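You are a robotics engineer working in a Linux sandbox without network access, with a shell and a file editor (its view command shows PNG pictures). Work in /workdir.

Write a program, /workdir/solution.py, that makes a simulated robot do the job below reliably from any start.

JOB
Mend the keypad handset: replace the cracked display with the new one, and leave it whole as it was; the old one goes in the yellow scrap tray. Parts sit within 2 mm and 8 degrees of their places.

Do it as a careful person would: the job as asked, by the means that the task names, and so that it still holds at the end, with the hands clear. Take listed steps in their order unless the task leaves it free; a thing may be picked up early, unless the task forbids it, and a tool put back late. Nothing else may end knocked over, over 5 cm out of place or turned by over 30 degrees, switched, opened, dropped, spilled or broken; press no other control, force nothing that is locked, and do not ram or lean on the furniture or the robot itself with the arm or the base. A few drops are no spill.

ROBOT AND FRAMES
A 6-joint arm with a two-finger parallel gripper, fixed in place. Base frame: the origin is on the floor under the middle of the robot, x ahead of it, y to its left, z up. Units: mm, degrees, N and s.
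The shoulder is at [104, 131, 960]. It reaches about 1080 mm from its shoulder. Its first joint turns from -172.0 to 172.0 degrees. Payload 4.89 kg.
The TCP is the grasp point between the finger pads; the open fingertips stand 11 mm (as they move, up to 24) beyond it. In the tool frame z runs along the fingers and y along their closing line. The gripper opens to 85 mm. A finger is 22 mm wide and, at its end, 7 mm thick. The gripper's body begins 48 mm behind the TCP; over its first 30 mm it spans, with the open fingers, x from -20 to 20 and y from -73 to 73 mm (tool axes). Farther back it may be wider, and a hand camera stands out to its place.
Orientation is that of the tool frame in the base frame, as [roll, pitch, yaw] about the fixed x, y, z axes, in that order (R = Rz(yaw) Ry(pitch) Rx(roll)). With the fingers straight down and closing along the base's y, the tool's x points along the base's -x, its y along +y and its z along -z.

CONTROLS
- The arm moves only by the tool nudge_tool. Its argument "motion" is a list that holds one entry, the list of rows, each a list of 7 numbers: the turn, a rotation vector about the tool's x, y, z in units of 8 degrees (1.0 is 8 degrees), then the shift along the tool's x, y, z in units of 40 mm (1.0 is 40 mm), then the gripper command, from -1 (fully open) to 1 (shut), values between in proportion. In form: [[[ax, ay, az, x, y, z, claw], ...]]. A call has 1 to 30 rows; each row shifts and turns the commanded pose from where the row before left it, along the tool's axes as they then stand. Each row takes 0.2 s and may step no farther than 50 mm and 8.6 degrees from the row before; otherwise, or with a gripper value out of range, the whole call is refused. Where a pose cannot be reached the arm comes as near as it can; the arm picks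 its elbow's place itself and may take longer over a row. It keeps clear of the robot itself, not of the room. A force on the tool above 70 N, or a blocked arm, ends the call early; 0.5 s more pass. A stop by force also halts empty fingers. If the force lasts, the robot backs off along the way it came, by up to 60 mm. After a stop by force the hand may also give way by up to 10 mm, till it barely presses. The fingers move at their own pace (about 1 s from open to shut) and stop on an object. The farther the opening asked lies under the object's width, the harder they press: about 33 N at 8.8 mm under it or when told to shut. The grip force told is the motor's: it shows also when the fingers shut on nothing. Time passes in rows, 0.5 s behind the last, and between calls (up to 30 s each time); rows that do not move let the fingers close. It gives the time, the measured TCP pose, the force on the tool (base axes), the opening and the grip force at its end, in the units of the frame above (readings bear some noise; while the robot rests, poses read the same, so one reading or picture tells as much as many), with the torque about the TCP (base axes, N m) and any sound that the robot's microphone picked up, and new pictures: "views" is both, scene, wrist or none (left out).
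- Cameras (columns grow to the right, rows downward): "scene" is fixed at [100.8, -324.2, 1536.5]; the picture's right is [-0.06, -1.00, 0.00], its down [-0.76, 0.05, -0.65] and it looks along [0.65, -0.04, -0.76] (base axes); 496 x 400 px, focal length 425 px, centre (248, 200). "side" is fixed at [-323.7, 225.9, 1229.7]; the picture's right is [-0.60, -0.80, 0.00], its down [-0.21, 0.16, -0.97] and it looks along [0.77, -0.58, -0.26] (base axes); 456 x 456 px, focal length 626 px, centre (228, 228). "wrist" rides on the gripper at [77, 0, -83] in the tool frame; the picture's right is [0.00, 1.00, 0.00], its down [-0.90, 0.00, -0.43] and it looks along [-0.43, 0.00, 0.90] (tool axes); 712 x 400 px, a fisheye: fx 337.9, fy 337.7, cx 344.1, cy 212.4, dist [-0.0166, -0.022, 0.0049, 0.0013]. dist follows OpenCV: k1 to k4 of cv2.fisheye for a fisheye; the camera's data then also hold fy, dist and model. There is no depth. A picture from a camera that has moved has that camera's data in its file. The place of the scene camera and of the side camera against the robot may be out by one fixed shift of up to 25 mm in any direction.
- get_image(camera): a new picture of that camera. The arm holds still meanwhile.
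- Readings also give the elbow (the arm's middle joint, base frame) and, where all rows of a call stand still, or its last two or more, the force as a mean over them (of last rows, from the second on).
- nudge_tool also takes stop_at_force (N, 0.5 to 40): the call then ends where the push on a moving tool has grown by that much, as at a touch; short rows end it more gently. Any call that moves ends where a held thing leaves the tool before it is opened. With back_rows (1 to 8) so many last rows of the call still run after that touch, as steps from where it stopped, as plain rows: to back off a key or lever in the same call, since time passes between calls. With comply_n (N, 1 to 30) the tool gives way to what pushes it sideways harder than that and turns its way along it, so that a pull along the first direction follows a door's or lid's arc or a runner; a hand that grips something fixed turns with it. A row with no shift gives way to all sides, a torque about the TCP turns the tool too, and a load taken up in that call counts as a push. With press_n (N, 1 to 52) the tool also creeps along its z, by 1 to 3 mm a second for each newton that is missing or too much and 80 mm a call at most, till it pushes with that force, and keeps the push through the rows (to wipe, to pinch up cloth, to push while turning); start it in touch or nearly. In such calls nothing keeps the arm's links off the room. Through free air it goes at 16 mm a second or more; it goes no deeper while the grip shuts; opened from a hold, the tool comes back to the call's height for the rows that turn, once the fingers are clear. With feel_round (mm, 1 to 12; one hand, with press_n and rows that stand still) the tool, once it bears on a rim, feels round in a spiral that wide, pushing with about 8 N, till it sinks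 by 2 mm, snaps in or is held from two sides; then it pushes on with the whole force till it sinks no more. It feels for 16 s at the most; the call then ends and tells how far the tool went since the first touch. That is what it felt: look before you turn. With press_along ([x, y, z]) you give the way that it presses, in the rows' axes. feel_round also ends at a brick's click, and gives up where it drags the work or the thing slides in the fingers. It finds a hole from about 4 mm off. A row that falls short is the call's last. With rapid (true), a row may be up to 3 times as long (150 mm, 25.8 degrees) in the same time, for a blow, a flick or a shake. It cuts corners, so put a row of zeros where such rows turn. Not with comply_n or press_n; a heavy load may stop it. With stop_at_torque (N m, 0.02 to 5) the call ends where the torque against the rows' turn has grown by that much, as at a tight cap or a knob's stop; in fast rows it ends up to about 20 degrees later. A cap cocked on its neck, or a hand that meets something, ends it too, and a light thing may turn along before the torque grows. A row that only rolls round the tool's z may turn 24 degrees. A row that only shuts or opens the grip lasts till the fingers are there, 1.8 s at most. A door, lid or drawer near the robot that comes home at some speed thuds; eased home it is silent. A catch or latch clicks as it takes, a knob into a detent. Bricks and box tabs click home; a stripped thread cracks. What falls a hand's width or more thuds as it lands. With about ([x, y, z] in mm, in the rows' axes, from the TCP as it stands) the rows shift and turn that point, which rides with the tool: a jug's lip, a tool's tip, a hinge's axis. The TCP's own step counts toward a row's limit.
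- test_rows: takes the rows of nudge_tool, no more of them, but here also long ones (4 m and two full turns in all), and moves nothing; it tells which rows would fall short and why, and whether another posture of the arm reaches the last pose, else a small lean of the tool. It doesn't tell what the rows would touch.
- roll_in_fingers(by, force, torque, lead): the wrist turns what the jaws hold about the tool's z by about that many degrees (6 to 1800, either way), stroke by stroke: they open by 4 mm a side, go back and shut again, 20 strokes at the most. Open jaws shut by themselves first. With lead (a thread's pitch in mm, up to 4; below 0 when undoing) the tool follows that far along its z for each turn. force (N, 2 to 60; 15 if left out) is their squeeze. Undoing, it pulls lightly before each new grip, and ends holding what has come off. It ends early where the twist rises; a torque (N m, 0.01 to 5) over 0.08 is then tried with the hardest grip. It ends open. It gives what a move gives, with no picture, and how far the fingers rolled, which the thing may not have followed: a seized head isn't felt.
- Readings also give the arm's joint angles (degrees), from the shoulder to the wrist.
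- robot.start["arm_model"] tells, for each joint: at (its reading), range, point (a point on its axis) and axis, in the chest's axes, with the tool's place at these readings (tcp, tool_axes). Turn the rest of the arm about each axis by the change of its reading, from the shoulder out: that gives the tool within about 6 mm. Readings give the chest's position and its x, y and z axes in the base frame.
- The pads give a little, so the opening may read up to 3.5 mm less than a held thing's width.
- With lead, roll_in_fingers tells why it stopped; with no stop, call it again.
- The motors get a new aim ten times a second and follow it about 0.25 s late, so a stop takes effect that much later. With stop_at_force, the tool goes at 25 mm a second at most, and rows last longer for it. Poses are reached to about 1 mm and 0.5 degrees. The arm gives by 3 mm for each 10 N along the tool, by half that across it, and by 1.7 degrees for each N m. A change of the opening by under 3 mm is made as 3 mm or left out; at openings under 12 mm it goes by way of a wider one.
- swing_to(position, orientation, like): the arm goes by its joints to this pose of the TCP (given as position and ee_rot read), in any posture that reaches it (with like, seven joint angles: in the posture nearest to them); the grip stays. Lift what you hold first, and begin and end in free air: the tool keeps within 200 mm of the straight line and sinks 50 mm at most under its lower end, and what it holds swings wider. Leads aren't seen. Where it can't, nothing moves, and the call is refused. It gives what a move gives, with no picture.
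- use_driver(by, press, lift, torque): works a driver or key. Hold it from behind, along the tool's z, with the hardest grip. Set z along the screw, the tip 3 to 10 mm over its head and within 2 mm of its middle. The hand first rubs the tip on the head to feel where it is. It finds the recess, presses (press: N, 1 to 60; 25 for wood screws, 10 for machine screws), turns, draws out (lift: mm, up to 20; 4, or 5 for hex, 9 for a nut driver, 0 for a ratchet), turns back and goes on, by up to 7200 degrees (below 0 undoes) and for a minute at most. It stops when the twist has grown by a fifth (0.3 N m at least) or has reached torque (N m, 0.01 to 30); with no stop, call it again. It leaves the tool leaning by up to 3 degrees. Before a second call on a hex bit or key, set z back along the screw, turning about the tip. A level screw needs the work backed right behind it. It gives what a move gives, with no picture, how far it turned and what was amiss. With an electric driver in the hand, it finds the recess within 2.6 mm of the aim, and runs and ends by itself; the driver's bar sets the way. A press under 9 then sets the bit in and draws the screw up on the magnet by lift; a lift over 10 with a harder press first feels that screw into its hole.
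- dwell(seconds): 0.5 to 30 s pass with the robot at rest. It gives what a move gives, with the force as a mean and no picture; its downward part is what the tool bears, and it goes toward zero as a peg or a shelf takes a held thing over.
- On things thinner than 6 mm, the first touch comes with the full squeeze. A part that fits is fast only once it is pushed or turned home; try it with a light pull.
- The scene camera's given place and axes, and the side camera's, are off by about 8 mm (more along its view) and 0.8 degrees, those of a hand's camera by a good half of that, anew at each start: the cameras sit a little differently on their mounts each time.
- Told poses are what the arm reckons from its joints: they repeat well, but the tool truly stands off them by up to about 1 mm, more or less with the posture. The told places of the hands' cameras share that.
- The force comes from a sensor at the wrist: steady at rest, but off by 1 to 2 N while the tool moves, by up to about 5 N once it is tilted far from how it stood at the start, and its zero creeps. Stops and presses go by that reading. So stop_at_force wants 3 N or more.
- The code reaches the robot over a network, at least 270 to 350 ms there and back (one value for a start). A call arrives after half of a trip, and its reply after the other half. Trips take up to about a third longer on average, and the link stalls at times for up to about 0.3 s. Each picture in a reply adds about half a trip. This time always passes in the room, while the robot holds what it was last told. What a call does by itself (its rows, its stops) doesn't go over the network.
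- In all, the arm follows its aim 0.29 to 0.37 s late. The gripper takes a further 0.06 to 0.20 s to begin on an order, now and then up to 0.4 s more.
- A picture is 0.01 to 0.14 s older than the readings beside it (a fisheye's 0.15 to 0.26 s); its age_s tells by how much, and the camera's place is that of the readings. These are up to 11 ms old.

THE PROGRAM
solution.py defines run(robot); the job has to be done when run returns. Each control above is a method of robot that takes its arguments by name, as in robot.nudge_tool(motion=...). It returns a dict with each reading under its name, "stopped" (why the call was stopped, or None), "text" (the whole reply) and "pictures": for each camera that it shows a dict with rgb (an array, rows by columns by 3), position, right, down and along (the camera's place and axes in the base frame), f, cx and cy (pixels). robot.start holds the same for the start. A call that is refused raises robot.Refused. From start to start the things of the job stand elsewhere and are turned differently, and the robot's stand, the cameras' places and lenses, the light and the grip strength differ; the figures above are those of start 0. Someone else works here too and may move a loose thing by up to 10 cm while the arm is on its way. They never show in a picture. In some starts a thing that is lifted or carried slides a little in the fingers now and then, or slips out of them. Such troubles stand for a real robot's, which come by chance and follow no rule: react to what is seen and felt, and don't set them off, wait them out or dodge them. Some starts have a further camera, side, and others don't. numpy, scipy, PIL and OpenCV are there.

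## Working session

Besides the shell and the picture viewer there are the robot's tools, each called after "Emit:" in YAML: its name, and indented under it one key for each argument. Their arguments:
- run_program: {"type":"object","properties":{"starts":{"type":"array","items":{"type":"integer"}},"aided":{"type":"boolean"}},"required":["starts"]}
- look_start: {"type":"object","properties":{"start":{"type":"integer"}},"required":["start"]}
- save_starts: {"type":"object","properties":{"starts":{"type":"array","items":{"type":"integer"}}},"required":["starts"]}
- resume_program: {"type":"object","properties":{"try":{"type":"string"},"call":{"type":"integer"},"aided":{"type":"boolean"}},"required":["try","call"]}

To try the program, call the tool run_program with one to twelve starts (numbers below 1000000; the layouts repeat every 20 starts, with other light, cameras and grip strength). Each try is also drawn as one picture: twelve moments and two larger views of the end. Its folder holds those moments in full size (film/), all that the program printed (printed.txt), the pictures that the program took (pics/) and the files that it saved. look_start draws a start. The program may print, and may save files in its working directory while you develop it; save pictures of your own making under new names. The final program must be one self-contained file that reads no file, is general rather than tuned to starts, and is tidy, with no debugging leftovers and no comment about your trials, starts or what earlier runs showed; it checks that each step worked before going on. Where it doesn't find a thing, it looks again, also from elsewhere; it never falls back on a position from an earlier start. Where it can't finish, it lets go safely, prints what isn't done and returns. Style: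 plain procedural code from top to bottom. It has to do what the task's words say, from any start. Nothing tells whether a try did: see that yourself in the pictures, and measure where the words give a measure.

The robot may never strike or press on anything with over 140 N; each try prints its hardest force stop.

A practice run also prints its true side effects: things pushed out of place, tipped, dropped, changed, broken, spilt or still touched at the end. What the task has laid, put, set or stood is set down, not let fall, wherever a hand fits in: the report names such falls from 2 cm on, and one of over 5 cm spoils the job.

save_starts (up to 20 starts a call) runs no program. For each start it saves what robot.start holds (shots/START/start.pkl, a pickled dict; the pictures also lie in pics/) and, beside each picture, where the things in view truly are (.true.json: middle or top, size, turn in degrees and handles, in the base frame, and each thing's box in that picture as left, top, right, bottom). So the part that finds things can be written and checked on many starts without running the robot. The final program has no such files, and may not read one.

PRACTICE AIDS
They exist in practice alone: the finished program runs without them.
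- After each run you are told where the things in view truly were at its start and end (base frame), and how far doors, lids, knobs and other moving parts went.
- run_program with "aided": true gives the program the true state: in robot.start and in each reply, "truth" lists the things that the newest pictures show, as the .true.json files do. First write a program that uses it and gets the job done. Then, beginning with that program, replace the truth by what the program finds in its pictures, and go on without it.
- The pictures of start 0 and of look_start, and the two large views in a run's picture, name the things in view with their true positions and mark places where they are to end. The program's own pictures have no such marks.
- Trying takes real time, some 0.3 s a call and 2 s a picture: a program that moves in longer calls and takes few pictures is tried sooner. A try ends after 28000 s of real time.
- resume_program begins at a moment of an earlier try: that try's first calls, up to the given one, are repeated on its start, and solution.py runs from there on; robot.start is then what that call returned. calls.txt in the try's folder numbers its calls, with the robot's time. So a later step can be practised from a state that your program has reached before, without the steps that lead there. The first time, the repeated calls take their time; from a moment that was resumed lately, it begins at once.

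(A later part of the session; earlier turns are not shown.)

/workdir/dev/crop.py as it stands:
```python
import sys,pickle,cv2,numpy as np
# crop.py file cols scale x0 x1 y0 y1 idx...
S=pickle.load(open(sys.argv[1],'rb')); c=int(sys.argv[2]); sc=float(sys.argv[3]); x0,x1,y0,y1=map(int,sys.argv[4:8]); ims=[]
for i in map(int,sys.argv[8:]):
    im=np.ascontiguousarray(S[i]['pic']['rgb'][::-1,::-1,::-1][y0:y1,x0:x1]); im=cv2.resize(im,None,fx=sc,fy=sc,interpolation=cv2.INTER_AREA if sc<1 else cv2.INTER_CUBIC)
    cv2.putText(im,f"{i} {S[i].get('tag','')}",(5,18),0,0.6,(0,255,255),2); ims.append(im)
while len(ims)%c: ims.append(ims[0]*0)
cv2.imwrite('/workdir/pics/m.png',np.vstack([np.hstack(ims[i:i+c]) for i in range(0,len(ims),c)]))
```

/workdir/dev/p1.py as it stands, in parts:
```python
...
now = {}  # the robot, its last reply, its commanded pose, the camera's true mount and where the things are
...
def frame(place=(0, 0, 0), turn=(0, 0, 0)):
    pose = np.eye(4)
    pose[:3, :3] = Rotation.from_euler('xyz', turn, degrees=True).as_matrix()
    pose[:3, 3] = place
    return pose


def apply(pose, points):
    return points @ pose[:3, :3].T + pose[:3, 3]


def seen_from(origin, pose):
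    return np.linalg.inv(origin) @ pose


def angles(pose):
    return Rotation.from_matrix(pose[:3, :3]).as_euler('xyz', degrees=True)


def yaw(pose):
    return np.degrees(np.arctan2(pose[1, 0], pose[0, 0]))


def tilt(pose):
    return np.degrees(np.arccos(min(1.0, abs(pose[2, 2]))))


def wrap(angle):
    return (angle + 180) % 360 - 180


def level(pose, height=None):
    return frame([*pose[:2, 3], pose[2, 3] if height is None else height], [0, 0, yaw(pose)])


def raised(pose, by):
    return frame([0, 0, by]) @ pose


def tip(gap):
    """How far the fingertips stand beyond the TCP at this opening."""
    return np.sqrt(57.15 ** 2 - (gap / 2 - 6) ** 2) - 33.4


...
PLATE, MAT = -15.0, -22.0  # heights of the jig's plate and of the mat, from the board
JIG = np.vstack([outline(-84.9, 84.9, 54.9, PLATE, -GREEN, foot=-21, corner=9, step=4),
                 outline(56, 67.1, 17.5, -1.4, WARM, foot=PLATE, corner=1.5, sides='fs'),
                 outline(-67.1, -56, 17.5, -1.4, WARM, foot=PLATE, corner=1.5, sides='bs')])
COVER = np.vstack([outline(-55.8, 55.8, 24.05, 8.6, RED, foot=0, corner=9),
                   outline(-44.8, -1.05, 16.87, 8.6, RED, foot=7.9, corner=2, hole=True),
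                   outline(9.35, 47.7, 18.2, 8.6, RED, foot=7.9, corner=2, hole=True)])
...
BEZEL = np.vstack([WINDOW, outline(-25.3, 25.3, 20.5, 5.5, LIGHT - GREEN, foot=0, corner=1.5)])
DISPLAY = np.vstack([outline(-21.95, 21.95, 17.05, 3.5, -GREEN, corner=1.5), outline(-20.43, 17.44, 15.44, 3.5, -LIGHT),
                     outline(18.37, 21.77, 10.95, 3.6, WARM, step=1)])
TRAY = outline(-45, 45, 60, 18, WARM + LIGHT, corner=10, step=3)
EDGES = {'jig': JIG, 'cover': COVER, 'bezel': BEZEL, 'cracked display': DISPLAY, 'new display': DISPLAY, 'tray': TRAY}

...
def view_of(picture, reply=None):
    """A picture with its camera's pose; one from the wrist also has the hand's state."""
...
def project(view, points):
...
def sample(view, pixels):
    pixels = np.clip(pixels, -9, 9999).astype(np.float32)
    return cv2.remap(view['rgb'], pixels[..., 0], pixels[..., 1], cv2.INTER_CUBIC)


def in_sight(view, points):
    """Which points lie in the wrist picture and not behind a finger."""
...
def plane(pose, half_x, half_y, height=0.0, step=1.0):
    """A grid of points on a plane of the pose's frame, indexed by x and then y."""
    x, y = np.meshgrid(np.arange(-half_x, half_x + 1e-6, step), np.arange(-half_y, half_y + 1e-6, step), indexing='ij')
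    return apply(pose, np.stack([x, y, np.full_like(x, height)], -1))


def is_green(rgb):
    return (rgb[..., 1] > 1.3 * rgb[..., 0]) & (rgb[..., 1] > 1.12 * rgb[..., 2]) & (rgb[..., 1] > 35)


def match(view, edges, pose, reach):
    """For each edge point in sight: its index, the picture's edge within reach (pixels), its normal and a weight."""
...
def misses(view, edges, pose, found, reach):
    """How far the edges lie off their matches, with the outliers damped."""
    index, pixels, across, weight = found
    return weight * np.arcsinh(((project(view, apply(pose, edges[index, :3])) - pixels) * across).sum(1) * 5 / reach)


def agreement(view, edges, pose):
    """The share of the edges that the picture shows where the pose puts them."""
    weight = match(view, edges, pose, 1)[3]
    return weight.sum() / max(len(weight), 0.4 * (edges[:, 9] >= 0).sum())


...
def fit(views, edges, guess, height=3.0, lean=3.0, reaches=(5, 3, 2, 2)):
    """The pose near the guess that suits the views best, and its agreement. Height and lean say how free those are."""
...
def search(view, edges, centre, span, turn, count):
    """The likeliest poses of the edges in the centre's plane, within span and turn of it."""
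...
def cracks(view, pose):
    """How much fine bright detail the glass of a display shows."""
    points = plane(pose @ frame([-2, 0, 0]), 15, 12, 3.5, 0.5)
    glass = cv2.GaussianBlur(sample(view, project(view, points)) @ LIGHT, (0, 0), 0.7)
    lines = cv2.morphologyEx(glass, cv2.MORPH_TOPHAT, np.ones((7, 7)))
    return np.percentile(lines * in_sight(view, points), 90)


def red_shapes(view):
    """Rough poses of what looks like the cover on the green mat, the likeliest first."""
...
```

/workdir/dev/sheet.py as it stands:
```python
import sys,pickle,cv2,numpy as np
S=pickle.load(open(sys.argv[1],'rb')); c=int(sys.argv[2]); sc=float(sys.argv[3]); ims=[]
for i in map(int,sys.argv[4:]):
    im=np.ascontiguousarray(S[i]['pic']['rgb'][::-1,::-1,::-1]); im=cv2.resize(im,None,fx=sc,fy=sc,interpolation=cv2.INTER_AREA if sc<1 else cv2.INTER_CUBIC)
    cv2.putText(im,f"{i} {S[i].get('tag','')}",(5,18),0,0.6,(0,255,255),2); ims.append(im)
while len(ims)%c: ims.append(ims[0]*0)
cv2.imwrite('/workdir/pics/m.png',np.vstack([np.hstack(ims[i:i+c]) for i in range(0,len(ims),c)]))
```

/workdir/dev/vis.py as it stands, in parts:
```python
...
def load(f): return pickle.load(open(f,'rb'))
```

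```bash
cd /workdir; python3 - <<'E'
s=open('dev/p1.py').read()
a=s.index("EDGES = {"); b=s.index("\n",a)
s=s[:a]+'''HANDSET = np.vstack([JIG, COVER])

# seat: place along the board; hold: height of the fingertips over the foot; squeeze: opening asked under the width
THINGS = {
    'jig': dict(edges=JIG, sure=0.6),
    'tray': dict(edges=TRAY, sure=0.8),
    'cover': dict(edges=COVER, sure=0.68, width=48, length=112, seat=0, hold=1.5, squeeze=9),
    'bezel': dict(edges=BEZEL, sure=0.68, width=41, length=51, seat=-23, hold=1.0, squeeze=7),
    'cracked display': dict(edges=DISPLAY, sure=0.66, width=34, length=44, seat=-23, hold=-0.1, squeeze=4.5),
    'new display': dict(edges=DISPLAY, sure=0.66, width=34, length=44, seat=-23, hold=-0.4, squeeze=4.5),
}
CARRY, VIEW, SURVEY = 14, 50, 235  # heights over the board: of a carried part's foot, and of the TCP when looking
HAND = frame(turn=[180, 0, 0])  # the tool over a part, with the camera on its keypad side
AXIS, REACH = np.array([60.0, 0.0]), 905  # the arm's first axis, and how far from it the tool can point straight down'''+s[b:]
open('dev/p1.py','w').write(s)
E
cat > dev/p2.py <<'E'


def locate(name, view, centre, span, turn, count=4, height=6.0):
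    """The pose of a thing in one view, within span and turn of the centre, or None."""
    thing, best, best_share = THINGS[name], None, THINGS[name]['sure']
    freedom = (height, 5.0) if 'seat' in thing else (0.01, 0.01)
    for guess in [centre] + search(view, thing['edges'], centre, span, turn, count):
        pose, share = fit([view], thing['edges'], guess, *freedom)
        if share > best_share and ('display' not in name or (cracks(view, pose) > 12) == (name == 'cracked display')):
            best, best_share = pose, share
    if best is not None and name in ('jig', 'tray', 'bezel') and abs(wrap(yaw(best) - yaw(centre))) > 90:
        best = best @ frame(turn=[0, 0, 180])
    return best


def follow(name, views):
    """Bring the place of the jig or the tray up to date from close views; False if they don't show it."""
    thing = THINGS[name]
    pose, share = fit(views, thing['edges'], now[name], 0.01, 0.01)
    if share < thing['sure']:
        pose = locate(name, views[-1], now[name], 120, 45)
    if pose is not None:
        now[name] = level(pose, now[name][2, 3])
    return pose is not None


# ---------------------------------------------------------------- moving

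def tool():
    return frame(now['reply']['position'], now['reply']['ee_rot'])


def send(rows, **options):
    reply = now['reply'] = now['robot'].nudge_tool(motion=[[[float(value) for value in row] for row in rows]], **options)
    if reply['stopped'] or 'comply_n' in options or 'press_n' in options:
        now['aim'] = tool()
    now['heard'] += ''.join(line for line in reply['text'].splitlines() if 'heard' in line)
    return not reply['stopped']


def wrist_angle(pose):
    """About what the last joint reads at this pose; it cannot pass from 180 to -180."""
    x, y = pose[:2, 3] - AXIS
    return wrap(np.degrees(np.arctan2(y, x)) + 168 - yaw(pose))


def move(target, step=40.0, **options):
    """Go straight to the target, by step mm a row at most; False if the call was stopped."""
    start, rows, poses = now['aim'], [], [now['aim']]
    turn = wrap(yaw(target) - yaw(start))
    turn += 360 * round((wrist_angle(start) - wrist_angle(target) - turn) / 360)
    lean = Rotation.from_matrix(target[:3, :3] @ (frame(turn=[0, 0, turn]) @ start)[:3, :3].T).as_rotvec(degrees=True)
    shift = target[:3, 3] - start[:3, 3]
    count = int(max(np.linalg.norm(shift) / step, (abs(turn) + np.linalg.norm(lean)) / 8)) + 1
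    for share in np.arange(1, count + 1) / count:
        pose = frame(start[:3, 3] + share * shift, [0, 0, share * turn])
        pose[:3, :3] = Rotation.from_rotvec(share * lean, degrees=True).as_matrix() @ pose[:3, :3] @ start[:3, :3]
        row = seen_from(poses[-1], pose)
        rows.append([*Rotation.from_matrix(row[:3, :3]).as_rotvec(degrees=True) / 8, *row[:3, 3] / 40, now['claw']])
        poses.append(pose)
    for first in range(0, count, 30):
        now['aim'] = poses[min(first + 30, count)]
        if not send(rows[first:first + 30], **options):
            return False
    return True


def settle(target, within):
    """Go to the target until the readings agree sideways; a small change of height wakes the joints for each try."""
    move(target, 10, stop_at_force=6)
    for attempt in range(8):
        miss = (tool() - target)[:3, 3]
        if np.abs(miss[:2]).max() <= within:
            return
        now['aim'] = frame(0.5 * (tool() - now['aim'])[:3, 3] * (1, 1, 0)) @ now['aim']
        move(raised(target, 1.2 * (attempt % 2 == 0)))


def open_to(gap, **options):
    now['claw'] = 1 - 2 * gap / 85
    send([[0, 0, 0, 0, 0, 0, now['claw']]], **options)


def board():
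    return now['jig'][2, 3]


def rise(height):
    """Straight up, till the TCP is at least that high over the board."""
    if now['aim'][2, 3] < board() + height - 1:
        move(raised(now['aim'], board() + height - now['aim'][2, 3]), 20)


def over(pose, height, turn=0):
    """The tool pointing down over a pose, along it either way round, whichever turns the wrist less."""
    ways = [level(pose, board() + height) @ frame(turn=[0, 0, way]) @ HAND for way in (0, 180)]
    return min(ways, key=lambda way: abs(wrist_angle(way))) @ frame(turn=[0, 0, turn])


def distance_out(points):
    return np.linalg.norm(points[..., :2] - AXIS, axis=-1)


def look(pose=None):
    """A wrist view from here, or with the empty hand open from that pose."""
    if pose is not None:
        rise(VIEW)
        now['claw'] = -1
        outward = pose[:2, 3] - AXIS
        move(frame([*outward * min(0, REACH / np.linalg.norm(outward) - 1), 0]) @ pose)
    return view_of(now['robot'].get_image(camera='wrist')['pictures']['wrist'], now['reply'])


def survey(side=0):
    """A view of the whole mat from above."""
    return look(over(now['jig'], SURVEY) @ frame([80, side, 0]))


# ---------------------------------------------------------------- finding the handset and the camera's true mount

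def rough_handsets():
    """Guesses of the handset's pose: from the pictures of the start, then from wrist views around the robot."""
    for name, picture in sorted(now['robot'].start['pictures'].items()):
        yield from red_shapes(view_of(picture, now['robot'].start if name == 'wrist' else None))
    height = now['robot'].start['position'][2] + 80
    for bearing in (-30, -60, 0, 30, 60):
        move(raised(now['aim'], height - now['aim'][2, 3]))
        move(frame([*AXIS, height], [0, 0, bearing]) @ frame([480, 0, 0], [0, 0, 180]) @ HAND)
        yield from red_shapes(look())
        yield from red_shapes(view_of(now['robot'].get_image(camera='scene')['pictures']['scene']))


def whole_handset(view, centre, span):
    """The pose of the closed handset in one view, and its agreement."""
    guesses = [search(view, HANDSET, centre @ frame(turn=[0, 0, way]), span, 8, 1)[0] for way in (0, 180)]
    return max((fit([view], HANDSET, guess, 20, 2) for guess in guesses), key=lambda result: result[1])


def mount_errors(change, views, mount, jig, found, slack):
    now['mount'] = mount @ frame(change[:3], change[3:6])
    pose = jig @ frame(change[6:9], [0, 0, change[9]])
    return np.concatenate([misses(view, HANDSET, pose, hits, 2) for view, hits in zip(views, found)] + [change / slack])


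def fit_mount(views, found, height_slack):
    """Solve for the camera's mount and the jig's pose together; gives the worst view's agreement."""
    slack = np.array([5, 5, 5, 1, 1, 1, 20, 20, height_slack, 5])
    for _ in range(3):
        mount = now['mount']
        change = least_squares(mount_errors, np.zeros(10), method='lm', args=(views, mount, now['jig'], found, slack)).x
        now['mount'] = mount @ frame(change[:3], change[3:6])
        now['jig'] = now['jig'] @ frame(change[6:9], [0, 0, change[9]])
        found = [match(view, HANDSET, now['jig'], 2) for view in views]
    return min(agreement(view, HANDSET, now['jig']) for view in views)


def find_handset():
    """Find the handset, then learn the camera's mount from views around it and its height from a touch on the plate."""
    for rough in rough_handsets():
        now.update(jig=rough, mount=np.eye(4))
        rise(SURVEY)
        view = survey()
        guesses = [rough] + red_shapes(view)[:1]
        pose, share = max((whole_handset(view, guess, 40) for guess in guesses), key=lambda result: result[1])
        if share < 0.65:
            continue
        now['jig'] = level(pose)
        views, found = [view], [match(view, HANDSET, pose, 2)]
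        for side, height, turn in ((70, 80, 0), (-70, 80, 0), (0, 55, 80), (0, 55, -80), (0, 55, 0)):
            views.append(look(over(now['jig'], height, turn) @ frame([0, side, 0])))
            pose = whole_handset(views[-1], level(pose), 15)[0]
            found.append(match(views[-1], HANDSET, pose, 2))
        if fit_mount(views, found, 20) < 0.65:
            continue
        open_to(62)
        move(over(now['jig'], PLATE + tip(62) + 22), 10, stop_at_force=4)
        if move(over(now['jig'], PLATE + tip(62) - 20), 1.5, stop_at_force=4):
            continue
        gap = now['reply']['finger_gap']
        touched = apply(tool(), np.array([[0, side * gap / 2, tip(gap)] for side in (1, -1)]))[:, 2].min()
        found = [match(view, HANDSET, now['jig'], 2) for view in views]
        error = touched - PLATE - board()
        now['jig'] = raised(now['jig'], error)
        rise(VIEW)
        if abs(error) < 16 and fit_mount(views, found, 0.01) > 0.65:
            return
    raise RuntimeError('the handset was not found')


# ---------------------------------------------------------------- finding and handling the parts

def find(name):
    """Look for a thing on and around the mat, from above and then from either side."""
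    for side in (0, 130, -130):
        view = survey(side)
        follow('jig', [view])
        for height in ((MAT,) if name == 'tray' else (MAT + 4, 3)):
            centre = level(now['jig'], board() + height) @ frame(turn=[0, 0, yaw(now.get(name, now['jig'])) - yaw(now['jig'])])
            pose = locate(name, view, centre, 290, 180, 8)
            if pose is not None:
                now[name] = pose
                return
    raise RuntimeError('the %s was not found' % name)


def inspect(name):
    """Measure where a part lies from two close views, searching for it if it is not where it was."""
    for attempt in range(3):
        if attempt or name not in now:
            find(name)
        views = [look(over(now[name], VIEW, turn)) for turn in (60, 0)]
        if np.linalg.norm(seen_from(now['jig'], now[name])[:2, 3]) < 70:
            follow('jig', views)
        poses = [locate(name, view, now[name], 25, 20) for view in views]
        fits = [fit(views, THINGS[name]['edges'], pose, 5, 5) for pose in poses if pose is not None]
        pose, share = max(fits, key=lambda result: result[1], default=(None, 0))
        if share > THINGS[name]['sure'] - 0.08:
            now[name] = pose
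            return
    raise RuntimeError('the %s could not be measured' % name)


def free_spot(name):
    """The nearest pose on the bare mat with room for the part and the fingers."""
    view, span = survey(), 260
    follow('jig', [view])
    points = plane(now['jig'], span, span, MAT)
    rgb = cv2.GaussianBlur(sample(view, project(view, points)), (0, 0), 1)
    green = is_green(rgb) & in_sight(view, points)
    smooth = np.hypot(*np.gradient(np.log(np.maximum(rgb[..., 1], 0) + 10))) < 0.04
    for other in ('cover', 'new display'):
        if other != name:
            x, y, _ = np.moveaxis(np.abs(apply(np.linalg.inv(now[other]), points)), -1, 0)
            green &= (x > 14) | (y > THINGS[other]['width'] / 2 + 14)
    length, width = THINGS[name]['length'] // 2, THINGS[name]['width'] // 2
    for free, margin in ((green & smooth, 7), (green & smooth, 3), (green, 5)):
        x, y = np.abs(np.mgrid[-70:71, -70:71]) - margin
        room = ((x <= length) & (y <= width) | (x <= 11) & (y <= width + 15)).astype(np.uint8)
        spots = []
        for turn, shape in ((0, room), (90, room.T)):
            fits = cv2.erode(free.astype(np.uint8), shape, borderValue=0).astype(bool) & (distance_out(points) < REACH)
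            spots += [(np.linalg.norm(place - now[name][:3, 3]) + turn / 2, turn, *place) for place in points[fits]]
        if spots:
            _, turn, *place = min(spots)
            ways = [frame(place, [0, 0, yaw(now['jig']) + way]) for way in (turn, -turn)]
            return min(ways, key=lambda way: abs(wrist_angle(way @ HAND)))
    raise RuntimeError('the mat has no room for the ' + name)


def seat_of(name):
    return now['jig'] @ frame([THINGS[name]['seat'], 0, 0])


def tray_spot(name):
    """A pose on the tray's floor: in its middle, or nearer to the robot and leaning if that is out of reach."""
    spots = [now['tray'] @ frame([x, y, 3.5]) for x in (0, -12, 12) for y in (0, -20, 20)]
    spot = min(spots, key=lambda pose: max(distance_out(pose[:3, 3]), REACH))
    spot = over(spot, spot[2, 3] - board()) @ HAND
    x, y = (spot[:2, 3] - AXIS) / distance_out(spot[:3, 3])
    lean = np.arcsin(np.clip((distance_out(spot[:3, 3]) - REACH - 8) / 230, 0, 0.5))
    spot[:3, :3] = Rotation.from_rotvec(lean * np.array([y, -x, 0])).as_matrix() @ spot[:3, :3]
    return raised(spot, 28 * np.sin(lean))


def holding(name):
    return now['reply']['finger_gap'] > THINGS[name]['width'] - 3.2 and now['reply']['grasp_force'] > 4


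def let_go(name):
    open_to(THINGS[name]['width'] + 9)
    now['held'] = None
    move(raised(now['aim'], 12), 4)
    rise(VIEW)


def pick(name, goal):
    """Grip the part by its sides and lift it to carrying height; False if the hand doesn't hold it then."""
    thing = THINGS[name]
    pose = now[name] if tilt(now[name]) > 3 else level(now[name])
    grips = [frame([0, 0, thing['hold'] + tip(thing['width'])], [0, 0, way]) @ HAND for way in (0, 180)]
    grip = min(grips, key=lambda hand: max(abs(wrist_angle(pose @ hand)), abs(wrist_angle(goal @ hand))))
    target = pose @ grip
    move(raised(target, board() + VIEW - target[2, 3]))
    open_to(thing['width'] + 9)
    for _ in range(3):
        settle(target @ frame([0, 0, -11]), 0.5)
        move(target, 1.5, stop_at_force=4)
        short = -seen_from(target, tool())[2, 3]
        if short < 0.45:
            break
    if short < 2.5:
        open_to(thing['width'] - thing['squeeze'], comply_n=2)
        now['held'] = seen_from(tool(), now[name])
        move(raised(now['aim'], 6), 1.5)
        move(level(now['aim'], max(board() + CARRY + grip[2, 3], now['aim'][2, 3])) @ HAND, 5)
    if short < 2.5 and holding(name):
        return True
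    let_go(name)
    return False


def hold_at(pose):
    """The tool's pose that puts the held part at this pose."""
    return pose @ np.linalg.inv(now['held'])


def measure_held(name, view):
    """Bring the part's pose in the hand up to date; False if the view doesn't show it there."""
    thing, guess = THINGS[name], view['tool'] @ now['held']
    guesses = [guess] + search(view, thing['edges'], guess, 10, 12, 2)
    fits = [fit([view], thing['edges'], pose, 1.0, 2.0, reaches) for pose in guesses for reaches in ((3, 2, 2), (7, 4, 2, 2))]
    pose, share = max(fits, key=lambda result: result[1])
    if share > thing['sure'] - 0.15:
        now['held'] = seen_from(view['tool'], pose)
    return share > thing['sure'] - 0.15


def carry(name, goal):
    """Take the part to carrying height over the goal; False if it is lost on the way."""
    move(hold_at(raised(goal, board() + CARRY - goal[2, 3] + 28 * np.sin(np.radians(tilt(goal))))), 12)
    return holding(name)


def set_down(name, goal):
    """Lower the part on the goal till it bears; gives how much higher than the goal that is."""
    if move(hold_at(raised(goal, 7)), 5, stop_at_force=4) and holding(name):
        move(hold_at(raised(goal, -7)), 1, stop_at_force=4)
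    return (tool() @ now['held'])[2, 3] - goal[2, 3]


def release(name):
    now[name] = level(tool() @ now['held'])
    let_go(name)


def put_aside(name):
    """Lift a part off the handset and lay it on the mat."""
    for _ in range(6):
        inspect(name)
        x, y, z = seen_from(now['jig'], now[name])[:3, 3]
        if z < MAT + 9 and (abs(y) > 70 or abs(x) > 100):
            return
        goal = free_spot(name)
        inspect(name)
        if pick(name, goal):
            if carry(name, goal):
                set_down(name, goal)
            release(name)
    raise RuntimeError('the %s could not be taken off' % name)


def scrap(name):
    """Lay a part in the tray."""
    for _ in range(6):
        inspect(name)
        if 'tray' not in now or not follow('tray', [look()]):
            find('tray')
        x, y, z = seen_from(now['tray'], now[name])[:3, 3]
        if abs(x) < 32 and abs(y) < 47 and z < 8:
            return
        if pick(name, tray_spot(name)):
            if carry(name, tray_spot(name)) and follow('tray', [look()]) and carry(name, tray_spot(name)):
                set_down(name, tray_spot(name))
            release(name)
    raise RuntimeError('the %s could not be laid in the tray' % name)


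def seated(name):
    off = seen_from(seat_of(name), now[name])
    return np.abs(off[:2, 3]).max() < 1.0 and abs(off[2, 3]) < 0.55 and tilt(off) < 1.1 and abs(yaw(off)) < 2


def line_up(name):
    """Hold the part just over its seat, measured against the jig in the same views; False if it is lost."""
    if not carry(name, seat_of(name)):
        return False
    for height in (CARRY, 6):
        move(hold_at(raised(seat_of(name), height)), 4, stop_at_force=4)
        view = look()
        if not (holding(name) and follow('jig', [view]) and measure_held(name, view)):
            return False
    settle(hold_at(raised(seat_of(name), 4)), 0.2)
    return holding(name)


def lay_in(name):
    """Set the part in its seat; the cover is pushed home."""
    move(hold_at(raised(seat_of(name), -4)), 1, stop_at_force=3)
    high = (tool() @ now['held'])[2, 3] - board()
    if name == 'cover' and high < 2.5:
        move(raised(now['aim'], -14), 1, stop_at_force=30)


def install(name):
    for _ in range(6):
        inspect(name)
        if seated(name):
            return
        if pick(name, seat_of(name)):
            if line_up(name):
                lay_in(name)
            release(name)
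    raise RuntimeError('the %s could not be seated' % name)


def run(robot):
    now.clear()
    now.update(robot=robot, reply=robot.start, mount=np.eye(4), claw=-1, held=None, heard='')
    now['aim'] = tool()
    try:
        find_handset()
        for name in ('cover', 'bezel', 'cracked display'):
            now[name] = seat_of(name)
        find('new display')
        find('tray')
        put_aside('cover')
        put_aside('bezel')
        scrap('cracked display')
        install('new display')
        install('bezel')
        install('cover')
        rise(150)
    except (RuntimeError, robot.Refused) as trouble:
        print('Not done:', trouble)
E
cat > dev/dbg.py <<'E'


# ======== development hooks
import pickle as _pk, time as _tm, traceback as _tb, builtins as _bi
np.set_printoptions(suppress=True,precision=2,linewidth=220)
_LOG=[]; _SH=[]; _T={}; _N=[0]; _D=[0]; _ST={}
_NAMES={'cover':'red front cover','bezel':'white display bezel','cracked display':'cracked display','new display':'new display','window':'clear display window'}
def _log(*x): _LOG.append('  '*_D[0]+' '.join(str(v) for v in x))
def _rel(T):
    R=seen_from(now['jig'],T); return f"{R[:3,3]} {angles(R)}"
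def _wrapf(name,after=None):
    f=globals()[name]
    def g(*a,**k):
        if name in ('pick','put_aside','scrap','install','find','lay_in','line_up'):
            _log('>',name,a[0],'call',_N[0],'t',now['reply']['time_s']); _ST[_N[0]]={k:v for k,v in now.items() if k not in('robot','reply')}
        _D[0]+=1
        try: r=f(*a,**k)
        finally: _D[0]-=1
        if after: after(r,*a,**k)
        return r
    globals()[name]=g
class _Rob:
    def __init__(s,r): s.r=r; s.start=r.start; s.Refused=r.Refused
    def nudge_tool(s,**k):
        r=s.r.nudge_tool(**k); _N[0]+=1
        ex=[l[:70] for l in r['text'].split('\n') if not l.startswith(('time_s','position','ee_rot','contact_force','wrist_torque','finger_gap','grasp_force','joint','elbow','chest','mean force'))]
        if ex or 'comply_n' in k or _VERB: _log('  #%d'%_N[0],r['position'],r['ee_rot'],'F',r['contact_force'],'gap',r['finger_gap'],r['grasp_force'],ex)
        return r
    def get_image(s,**k):
        r=s.r.get_image(**k); _N[0]+=1
        if k['camera']=='wrist':
            _SH.append(dict({q:now['reply'][q] for q in ('position','ee_rot','finger_gap')},pic=r['pictures']['wrist'],truth=r.get('truth'),tag='c%d'%_N[0],now={k:v for k,v in now.items() if k not in('robot','reply')}))
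        for t in r.get('truth') or []: _T[t['name']]=t
        return r
_VERB=False
def _tr(name):
    t=_T.get(_NAMES.get(name)); return f"| true {t['centre']} {t['yaw']} {t['tilt']} est {now[name][:3,3]}" if t else ''
def _off(name):
    R=seen_from(seat_of(name),now[name]); return f"{R[:3,3]} {angles(R)}"
for _n,_a in dict(
    fit_mount=lambda r,*a:_log('mount',now['mount'][:3,3],angles(now['mount']),'jig',now['jig'][:3,3],round(yaw(now['jig']),2),'q',round(r,2)),
    inspect=lambda r,n:_log('inspect',n,'v%d'%(len(_SH)-1),_off(n),_tr(n),'jig',now['jig'][:2,3],round(yaw(now['jig']),1)),
    find=lambda r,n:_log('found',n,_rel(now[n])),
    free_spot=lambda r,n:_log('spot',_rel(r)),
    measure_held=lambda r,n,v:_log('held',r,'v%d'%(len(_SH)-1),now['held'][:3,3],angles(now['held']@HAND)),
    set_down=lambda r,*a:_log('set down high',round(r,2)),
    lay_in=lambda r,n,*a:_log('laid',r,(lambda R:f"{R[:3,3]} {angles(R)}")(seen_from(seat_of(n),tool()@now['held']))),
    pick=lambda r,*a:(None if r else _log('PICK FAILED')),line_up=lambda r,*a:(None if r else _log('LINE-UP FAILED')),
    carry=lambda r,*a:(None if r else _log('LOST')),follow=lambda r,n,v:(None if r else _log('not followed',n)),
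    put_aside=None,scrap=None,install=None).items():
    if _n in globals(): _wrapf(_n,_a)
_run=run
def print(*x): _log('PRINT',*x); _bi.print(*x)
def run(robot):
    t0=_tm.time()
    try: (_exp if '_exp' in globals() else _run)(_Rob(robot))
    except Exception: print(_tb.format_exc())
    _log('END calls',_N[0],'pics',len(_SH),'real',round(_tm.time()-t0),'cpu',round(_tm.process_time()))
    open('log.txt','w').write('\n'.join(_LOG)+'\n'); _pk.dump(_SH,open('shots.pkl','wb')); _pk.dump(_ST,open('states.pkl','wb'))
E
cat > dev/mk.sh <<'E'
cd /workdir; cat dev/p1.py dev/p2.py dev/dbg.py "$@" > solution.py; python3 -c "import solution"
E
sh dev/mk.sh
```

```text
(no output)
```

Emit:
run_program:
  starts: [7,2]
  aided: true

```text
start 7: the program ran to its end; ended at 414 s after 236 calls; force stops 0; side effects: none; picture: runs/014_start7/film.png
truly, at the start (base frame, mm): rubber keypad middle [585.0, -444.0, 769.0], turned 180.0 degrees; new display middle [475.0, -418.0, 752.0], turned -177.0 degrees; white display bezel middle [585.0, -496.0, 768.0], turned 180.0 degrees; clear display window middle [585.0, -496.0, 771.0], turned 180.0 degrees; red front cover middle [585.0, -473.0, 769.0], turned 180.0 degrees; cracked display middle [585.0, -496.0, 767.0], turned 180.0 degrees; scrap top [740.0, -398.0, 747.0], turned 180.0 degrees
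truly, at the end (base frame, mm): rubber keypad middle [585.0, -445.0, 769.0], turned -180.0 degrees; new display middle [585.0, -496.0, 767.0], turned -180.0 degrees; white display bezel middle [586.0, -496.0, 768.0], turned 180.0 degrees; clear display window middle [586.0, -496.0, 771.0], turned -180.0 degrees; red front cover middle [585.0, -473.0, 769.0], turned -180.0 degrees; cracked display middle [739.0, -398.0, 749.0], turned 180.0 degrees; scrap top [740.0, -398.0, 747.0], turned 180.0 degrees; clamped keypad handset middle [585.0, -473.0, 755.0], turned -180.0 degrees; green parts mat middle [585.0, -463.0, 745.0], turned -180.0 degrees; yellow scrap tray middle [740.0, -398.0, 752.0], turned 180.0 degrees; keypad handset leaflet middle [715.0, -775.0, 873.0], turned -169.0 degrees

start 2: the program ran to its end; ended at 174 s after 88 calls; force stops 0; side effects: none; picture: runs/014_start2/film.png
truly, at the start (base frame, mm): rubber keypad middle [685.0, -544.0, 769.0], turned 180.0 degrees; new display middle [575.0, -518.0, 752.0], turned -177.0 degrees; white display bezel middle [685.0, -596.0, 768.0], turned 180.0 degrees; clear display window middle [685.0, -596.0, 771.0], turned 180.0 degrees; red front cover middle [685.0, -573.0, 769.0], turned 180.0 degrees; cracked display middle [685.0, -596.0, 767.0], turned 180.0 degrees; scrap top [840.0, -498.0, 747.0], turned 180.0 degrees
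truly, at the end (base frame, mm): rubber keypad middle [685.0, -545.0, 769.0], turned 180.0 degrees; new display middle [575.0, -518.0, 752.0], turned -177.0 degrees; white display bezel middle [686.0, -596.0, 769.0], turned -179.0 degrees; clear display window middle [509.0, -574.0, 744.0], turned -180.0 degrees; red front cover middle [584.0, -606.0, 752.0], turned -180.0 degrees; cracked display middle [685.0, -596.0, 767.0], turned 180.0 degrees; scrap top [840.0, -498.0, 747.0], turned 180.0 degrees; clamped keypad handset middle [685.0, -573.0, 755.0], turned 180.0 degrees; green parts mat middle [685.0, -563.0, 745.0], turned -180.0 degrees; yellow scrap tray middle [840.0, -498.0, 752.0], turned 180.0 degrees; keypad handset leaflet middle [651.0, -852.0, 873.0], turned 178.0 degrees
Not done: the cracked display was not found
```

```bash
cd /workdir; cut -c1-230 runs/014_start7/log.txt; echo; cut -c1-230 runs/014_start2/log.txt
```

```text
mount [-0.88  4.01 -8.44] [0.19 0.29 0.33] jig [ 584.97 -472.66  774.44] 89.93 q 0.94
  #15 [585.1, -473.6, 769.5] [-180.0, 0.1, 90.2] F [-0.6, 0.2, 1.2] gap 62.4 0.4 ['stopped in row 25: the force on the tool changed by as much as was ask']
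mount [-0.9   0.63 -1.37] [0.19 0.29 0.33] jig [ 584.97 -472.66  766.61] 89.93 q 0.94
> find new display call 16 t 35.5
found new display [ 54.93 109.66 -14.93] [-0.1  -0.33  3.2 ]
> find tray call 18 t 37.9
found tray [  75.53 -154.65  -22.  ] [ 0.    0.   -0.17]
> put_aside cover call 20 t 42.7
  inspect cover v9 [-0.12  0.02 -0.07] [-0.14 -0.03 -0.  ] | true [585.0, -473.0, 769.0] -180.0 0 est [ 585.01 -472.9   766.54] jig [ 585.03 -472.77] 89.9
  spot [ -42. -105.  -22.] [0. 0. 0.]
  inspect cover v12 [-0.05 -0.08  0.57] [-0.23 -0.22  0.03] | true [585.0, -473.0, 769.0] -180.0 0 est [ 585.1  -472.83  767.17] jig [ 585.02 -472.78] 89.9
  > pick cover call 30 t 62.3
      #36 [584.9, -473.0, 789.2] [-180.0, -0.3, 89.9] F [-1.1, -0.3, 0.3] gap 48.0 36.8 []
      #37 [585.1, -473.1, 795.0] [-179.9, -0.3, 89.9] F [-0.3, 0.2, -0.6] gap 48.0 36.7 ['heard: pop']
      #41 [689.4, -514.3, 767.6] [-179.9, 0.1, 89.9] F [-0.5, -1.0, 1.2] gap 48.0 37.2 ['stopped in row 11: the force on the tool changed by as much as was ask']
  set down high 0.96
  inspect cover v14 [ -41.3  -104.94  -22.08] [0.04 0.12 0.06] | true [690.0, -515.0, 747.0] -180.0 0 est [ 689.89 -514.28  744.52] jig [ 585.02 -472.78] 89.9
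> put_aside bezel call 48 t 96.0
  inspect bezel v16 [ 0.11 -0.1   0.59] [-0.67 -0.61 -0.  ] | true [585.0, -496.0, 768.0] -180.0 0 est [ 585.2 -495.5  767.2] jig [ 585.14 -472.61] 89.9
  spot [ -7. 154. -22.] [ 0.  0. -0.]
  inspect bezel v19 [-0.15  0.06 -0.31] [-0.33 -0.05 -0.01] | true [585.0, -496.0, 768.0] -180.0 0 est [ 585.16 -495.8   766.3 ] jig [ 585.24 -472.66] 89.9
  > pick bezel call 58 t 112.2
      #64 [585.4, -495.6, 789.1] [-179.8, 0.2, 90.0] F [-0.9, -0.5, -0.4] gap 41.2 29.4 []
      #69 [432.0, -478.3, 767.3] [-179.6, -0.1, 90.0] F [-0.5, -0.9, 0.7] gap 41.2 29.3 ['stopped in row 11: the force on the tool changed by as much as was ask']
  set down high -0.11
  inspect bezel v21 [ 17.42 153.31 -21.54] [-0.49 -0.5  -0.08] | true [432.0, -478.0, 746.0] 180.0 0 est [ 431.93 -478.09  745.06] jig [ 585.24 -472.66] 89.9
> scrap cracked display call 76 t 146.3
  inspect cracked display v23 [-0.11  0.04 -0.24] [0.22 0.39 0.09] | true [585.0, -496.0, 767.0] 180.0 0 est [ 585.06 -495.96  766.36] jig [ 585.13 -472.84] 89.9
  > pick cracked display call 81 t 153.0
      #88 [585.0, -496.3, 788.5] [179.9, 0.1, 89.6] F [-1.5, 0.0, 0.3] gap 34.0 18.0 []
  not followed tray
    > find cracked display call 99 t 186.8
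    found cracked display [  75.01 -154.33  -19.58] [ 0.    0.35 -0.44]
  inspect cracked display v30 [  97.95 -154.08  -18.06] [ 0.19 -0.03 -0.36] | true [739.0, -398.0, 749.0] 180.0 0 est [ 738.76 -397.6   748.55] jig [ 584.56 -472.32] 89.9
  not followed tray
  > find tray call 106 t 199.7
  found tray [  75.36 -154.61  -22.  ] [ 0.    0.   -0.09]
> install new display call 108 t 203.9
  inspect new display v34 [ 77.51 109.65 -15.8 ] [0.23 0.35 3.02] | true [475.0, -418.0, 752.0] -177.0 0 est [ 475.05 -417.9   750.81] jig [ 584.67 -472.49] 90.0
  > pick new display call 112 t 213.6
      #120 [474.7, -417.6, 772.9] [-179.9, 0.0, 92.9] F [-0.8, 0.2, 0.6] gap 34.0 17.8 []
  > line_up new display call 122 t 231.9
    held True v35 [ 0.04 -0.01 21.08] [ 2.06 -0.08  0.41]
    held True v36 [ 0.39 -0.25 21.04] [2.57 0.02 0.42]
  > lay_in new display call 128 t 240.6
      #129 [584.2, -495.8, 789.5] [177.4, 0.2, 90.6] F [0.1, 0.1, 0.3] gap 34.0 17.7 ['stopped in row 6: the force on the tool changed by as much as was aske']
  laid None [-0.33 -0.16  1.87] [-0.03  0.16  0.3 ]
  inspect new display v38 [-0.14 -0.   -0.21] [-0.12  0.21  0.25] | true [585.0, -496.0, 767.0] -180.0 0 est [ 585.19 -495.9   766.4 ] jig [ 585.21 -472.75] 89.9
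> install bezel call 136 t 253.0
  inspect bezel v40 [ 17.38 153.42 -21.82] [-0.05 -0.14 -0.16] | true [432.0, -478.0, 746.0] 180.0 0 est [ 431.78 -478.24  744.79] jig [ 585.21 -472.75] 89.9
  > pick bezel call 140 t 259.5
      #146 [431.6, -478.2, 767.5] [-179.9, -0.2, 89.7] F [-0.2, -0.4, 0.0] gap 41.2 30.2 []
  > line_up bezel call 148 t 276.6
    held True v41 [-0.3   0.68 22.66] [ 0.16  0.09 -0.18]
    held True v42 [-0.03  0.35 22.56] [-0.24 -0.08 -0.06]
  > lay_in bezel call 162 t 295.3
      #163 [585.5, -495.2, 791.6] [-179.8, -0.1, 89.6] F [-0.2, -0.2, 0.4] gap 41.2 29.1 ['stopped in row 6: the force on the tool changed by as much as was aske']
  laid None [ 0.11 -0.54  2.43] [-0.04 -0.02 -0.27]
  inspect bezel v44 [ 0.56 -0.77  1.54] [ 2.22  2.02 -0.24] | true [586.0, -495.0, 770.0] 180.0 3 est [ 585.8  -495.36  768.15] jig [ 585.05 -472.92] 89.9
  > pick bezel call 170 t 307.6
      #176 [585.8, -495.4, 790.8] [179.9, -0.1, 89.9] F [-0.5, -0.8, -0.1] gap 41.6 29.5 []
  > line_up bezel call 178 t 322.4
    held True v45 [ 0.44  0.35 22.16] [ 2.27 -1.64 -0.35]
    held True v46 [ 0.26  0.05 22.58] [ 2.59 -1.62 -0.25]
  > lay_in bezel call 192 t 338.7
      #193 [584.5, -496.4, 789.1] [177.6, -1.4, 89.8] F [-0.5, -0.7, 0.3] gap 41.6 29.4 ['stopped in row 7: the force on the tool changed by as much as was aske']
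  laid None [-0.18 -0.45 -0.05] [0.19 0.23 0.02]
  inspect bezel v48 [ 0.17 -0.59 -0.07] [0.03 0.06 0.  ] | true [585.0, -496.0, 768.0] 180.0 0 est [ 585.65 -495.66  766.54] jig [ 585.09 -472.83] 89.9
> install cover call 200 t 351.1
  inspect cover v50 [ -41.35 -104.58  -21.8 ] [-0.15 -0.    0.04] | true [690.0, -515.0, 747.0] -180.0 0 est [ 689.61 -514.33  744.8 ] jig [ 585.09 -472.83] 89.9
  > pick cover call 204 t 358.1
      #210 [690.1, -514.6, 767.0] [-179.9, 0.1, 90.1] F [0.1, -0.4, -0.4] gap 48.0 37.4 []
  > line_up cover call 212 t 375.1
    held True v51 [ 0.47  0.22 22.59] [-0.26  0.05  0.11]
    held True v52 [ 0.09  0.18 22.32] [-0.03 -0.01  0.12]
  > lay_in cover call 226 t 393.2
      #227 [585.3, -473.5, 790.4] [179.8, -0.2, 90.1] F [-0.3, -0.6, 1.1] gap 48.0 37.7 ['stopped in row 7: the force on the tool changed by as much as was aske']
      #228 [585.0, -473.3, 788.8] [179.8, 0.0, 90.1] F [-4.9, 6.3, 25.3] gap 48.0 37.4 ['heard: snap']
  laid None [-0.28 -0.18 -0.12] [-0.23  0.01  0.03]
  inspect cover v54 [-0.07 -0.    0.07] [-0.17  0.02  0.1 ] | true [585.0, -473.0, 769.0] -180.0 0 est [ 585.19 -473.16  766.68] jig [ 585.19 -473.09] 90.0
END calls 236 pics 55 real 501 cpu 31

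mount [ -4.32   8.61 -14.26] [ 0.11  0.05 -0.31] jig [ 684.76 -573.11  776.14] 90.03 q 0.87
  #15 [685.3, -573.3, 769.1] [-179.9, 0.0, 90.0] F [0.4, 0.3, 1.7] gap 62.5 0.0 ['stopped in row 26: the force on the tool changed by as much as was ask']
mount [-4.25  4.32 -5.25] [ 0.11  0.04 -0.31] jig [ 684.75 -573.1   766.18] 90.02 q 0.87
> find new display call 16 t 35.5
found new display [ 55.92 109.07 -13.  ] [-0.12 -0.99  3.  ]
> find tray call 18 t 37.8
found tray [  75.61 -154.43  -22.  ] [-0.   0.  -0.1]
> put_aside cover call 20 t 42.6
  inspect cover v9 [ 0.1  -0.09  0.45] [-0.11 -0.25  0.01] | true [685.0, -573.0, 769.0] 180.0 0 est [ 685.09 -572.77  766.63] jig [ 685.   -572.88] 90.0
  spot [-33. 100. -22.] [0. 0. 0.]
  inspect cover v12 [-0.01 -0.07  0.17] [-0.23 -0.01  0.01] | true [685.0, -573.0, 769.0] 180.0 0 est [ 684.79 -572.96  766.34] jig [ 684.73 -572.96] 90.0
  > pick cover call 30 t 62.3
      #38 [685.0, -573.3, 788.6] [179.7, -0.1, 89.9] F [0.0, -0.4, 1.0] gap 48.1 31.3 []
      #39 [684.6, -573.0, 794.1] [179.7, -0.1, 89.8] F [0.1, -0.6, -0.4] gap 48.1 30.9 ['heard: pop']
      #43 [584.0, -606.2, 773.1] [-179.7, 0.1, 89.9] F [-0.1, -0.4, 1.4] gap 48.1 31.4 ['stopped in row 5: the force on the tool changed by as much as was aske']
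  set down high 6.67
  inspect cover v14 [-32.89 101.21 -16.99] [6.14 2.66 0.29] | true [584.0, -606.0, 752.0] -180.0 6 est [ 583.52 -605.89  749.18] jig [ 684.73 -572.96] 90.0
> put_aside bezel call 50 t 96.4
  inspect bezel v16 [-0.26 -0.06  0.13] [-0.36 -0.95  0.05] | true [685.0, -596.0, 768.0] 180.0 0 est [ 684.67 -596.1   766.31] jig [ 684.61 -572.84] 90.0
  spot [ -1. 175. -22.] [0. 0. 0.]
  inspect bezel v19 [-0.22 -0.05 -0.1 ] [-0.38 -0.17  0.07] | true [685.0, -596.0, 768.0] 180.0 0 est [ 684.91 -596.07  766.08] jig [ 684.86 -572.84] 90.0
  > pick bezel call 60 t 112.5
      #66 [684.9, -596.1, 789.0] [179.7, -0.1, 90.1] F [-0.1, 0.0, 0.8] gap 41.2 31.0 []
      #71 [509.6, -574.2, 765.9] [-179.7, 0.1, 90.1] F [0.1, -0.5, 1.7] gap 38.3 18.9 ['stopped in row 13: the force on the tool changed by as much as was ask']
  set down high -1.19
  inspect bezel v21 [ 21.61 175.46 -26.48] [-0.48 -0.64  0.07] | true [686.0, -596.0, 769.0] -179.0 3 est [ 509.4  -574.21  739.7 ] jig [ 684.86 -572.84] 90.0
> scrap cracked display call 78 t 147.5
    > find cracked display call 82 t 154.1
        #85 [788.4, -490.9, 1000.4] [179.7, 0.0, 90.2] F [-1.0, -0.3, 0.4] gap 85.1 0.1 ['out of reach, approached as far as the arm can: row 4 (row 4: joint 3 ']
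PRINT Not done: the cracked display was not found
END calls 88 pics 27 real 209 cpu 33
```

```bash
cd /workdir; python3 dev/crop.py runs/014_start2/shots.pkl 3 2.2 240 500 30 270 20 21 22 23 14 13; cp pics/m.png pics/a.png; python3 dev/sheet.py runs/014_start7/shots.pkl 2 1 25 31; cp pics/m.png pics/b.png
cat > dev/t4.py <<'E'
import sys; sys.path.insert(0,'/workdir')
import solution as s; from solution import *; import pickle
ims=[]
for f,i in (('014_start2',10),('014_start2',17),('014_start7',10)):
    S=pickle.load(open(f'/workdir/runs/{f}/shots.pkl','rb')); now.update(S[i]['now']); view=view_of(S[i]['pic'],S[i])
    points = plane(now['jig'], 160, 260, MAT)
    raw=sample(view, project(view, points)); rgb = cv2.GaussianBlur(raw, (0, 0), 1)
    g=np.hypot(*np.gradient(np.log(np.maximum(rgb[..., 1], 0) + 10)))
    ims.append(np.hstack([raw[:,:,::-1],np.repeat((g*255/0.05)[...,None],3,2),np.repeat((is_green(rgb)&in_sight(view,points)&(g<0.04))[...,None]*255,3,2)]))
cv2.imwrite('/workdir/pics/m.png',np.clip(np.vstack(ims),0,255).astype(np.uint8))
E
python3 dev/t4.py
```

```text
(no output)
```

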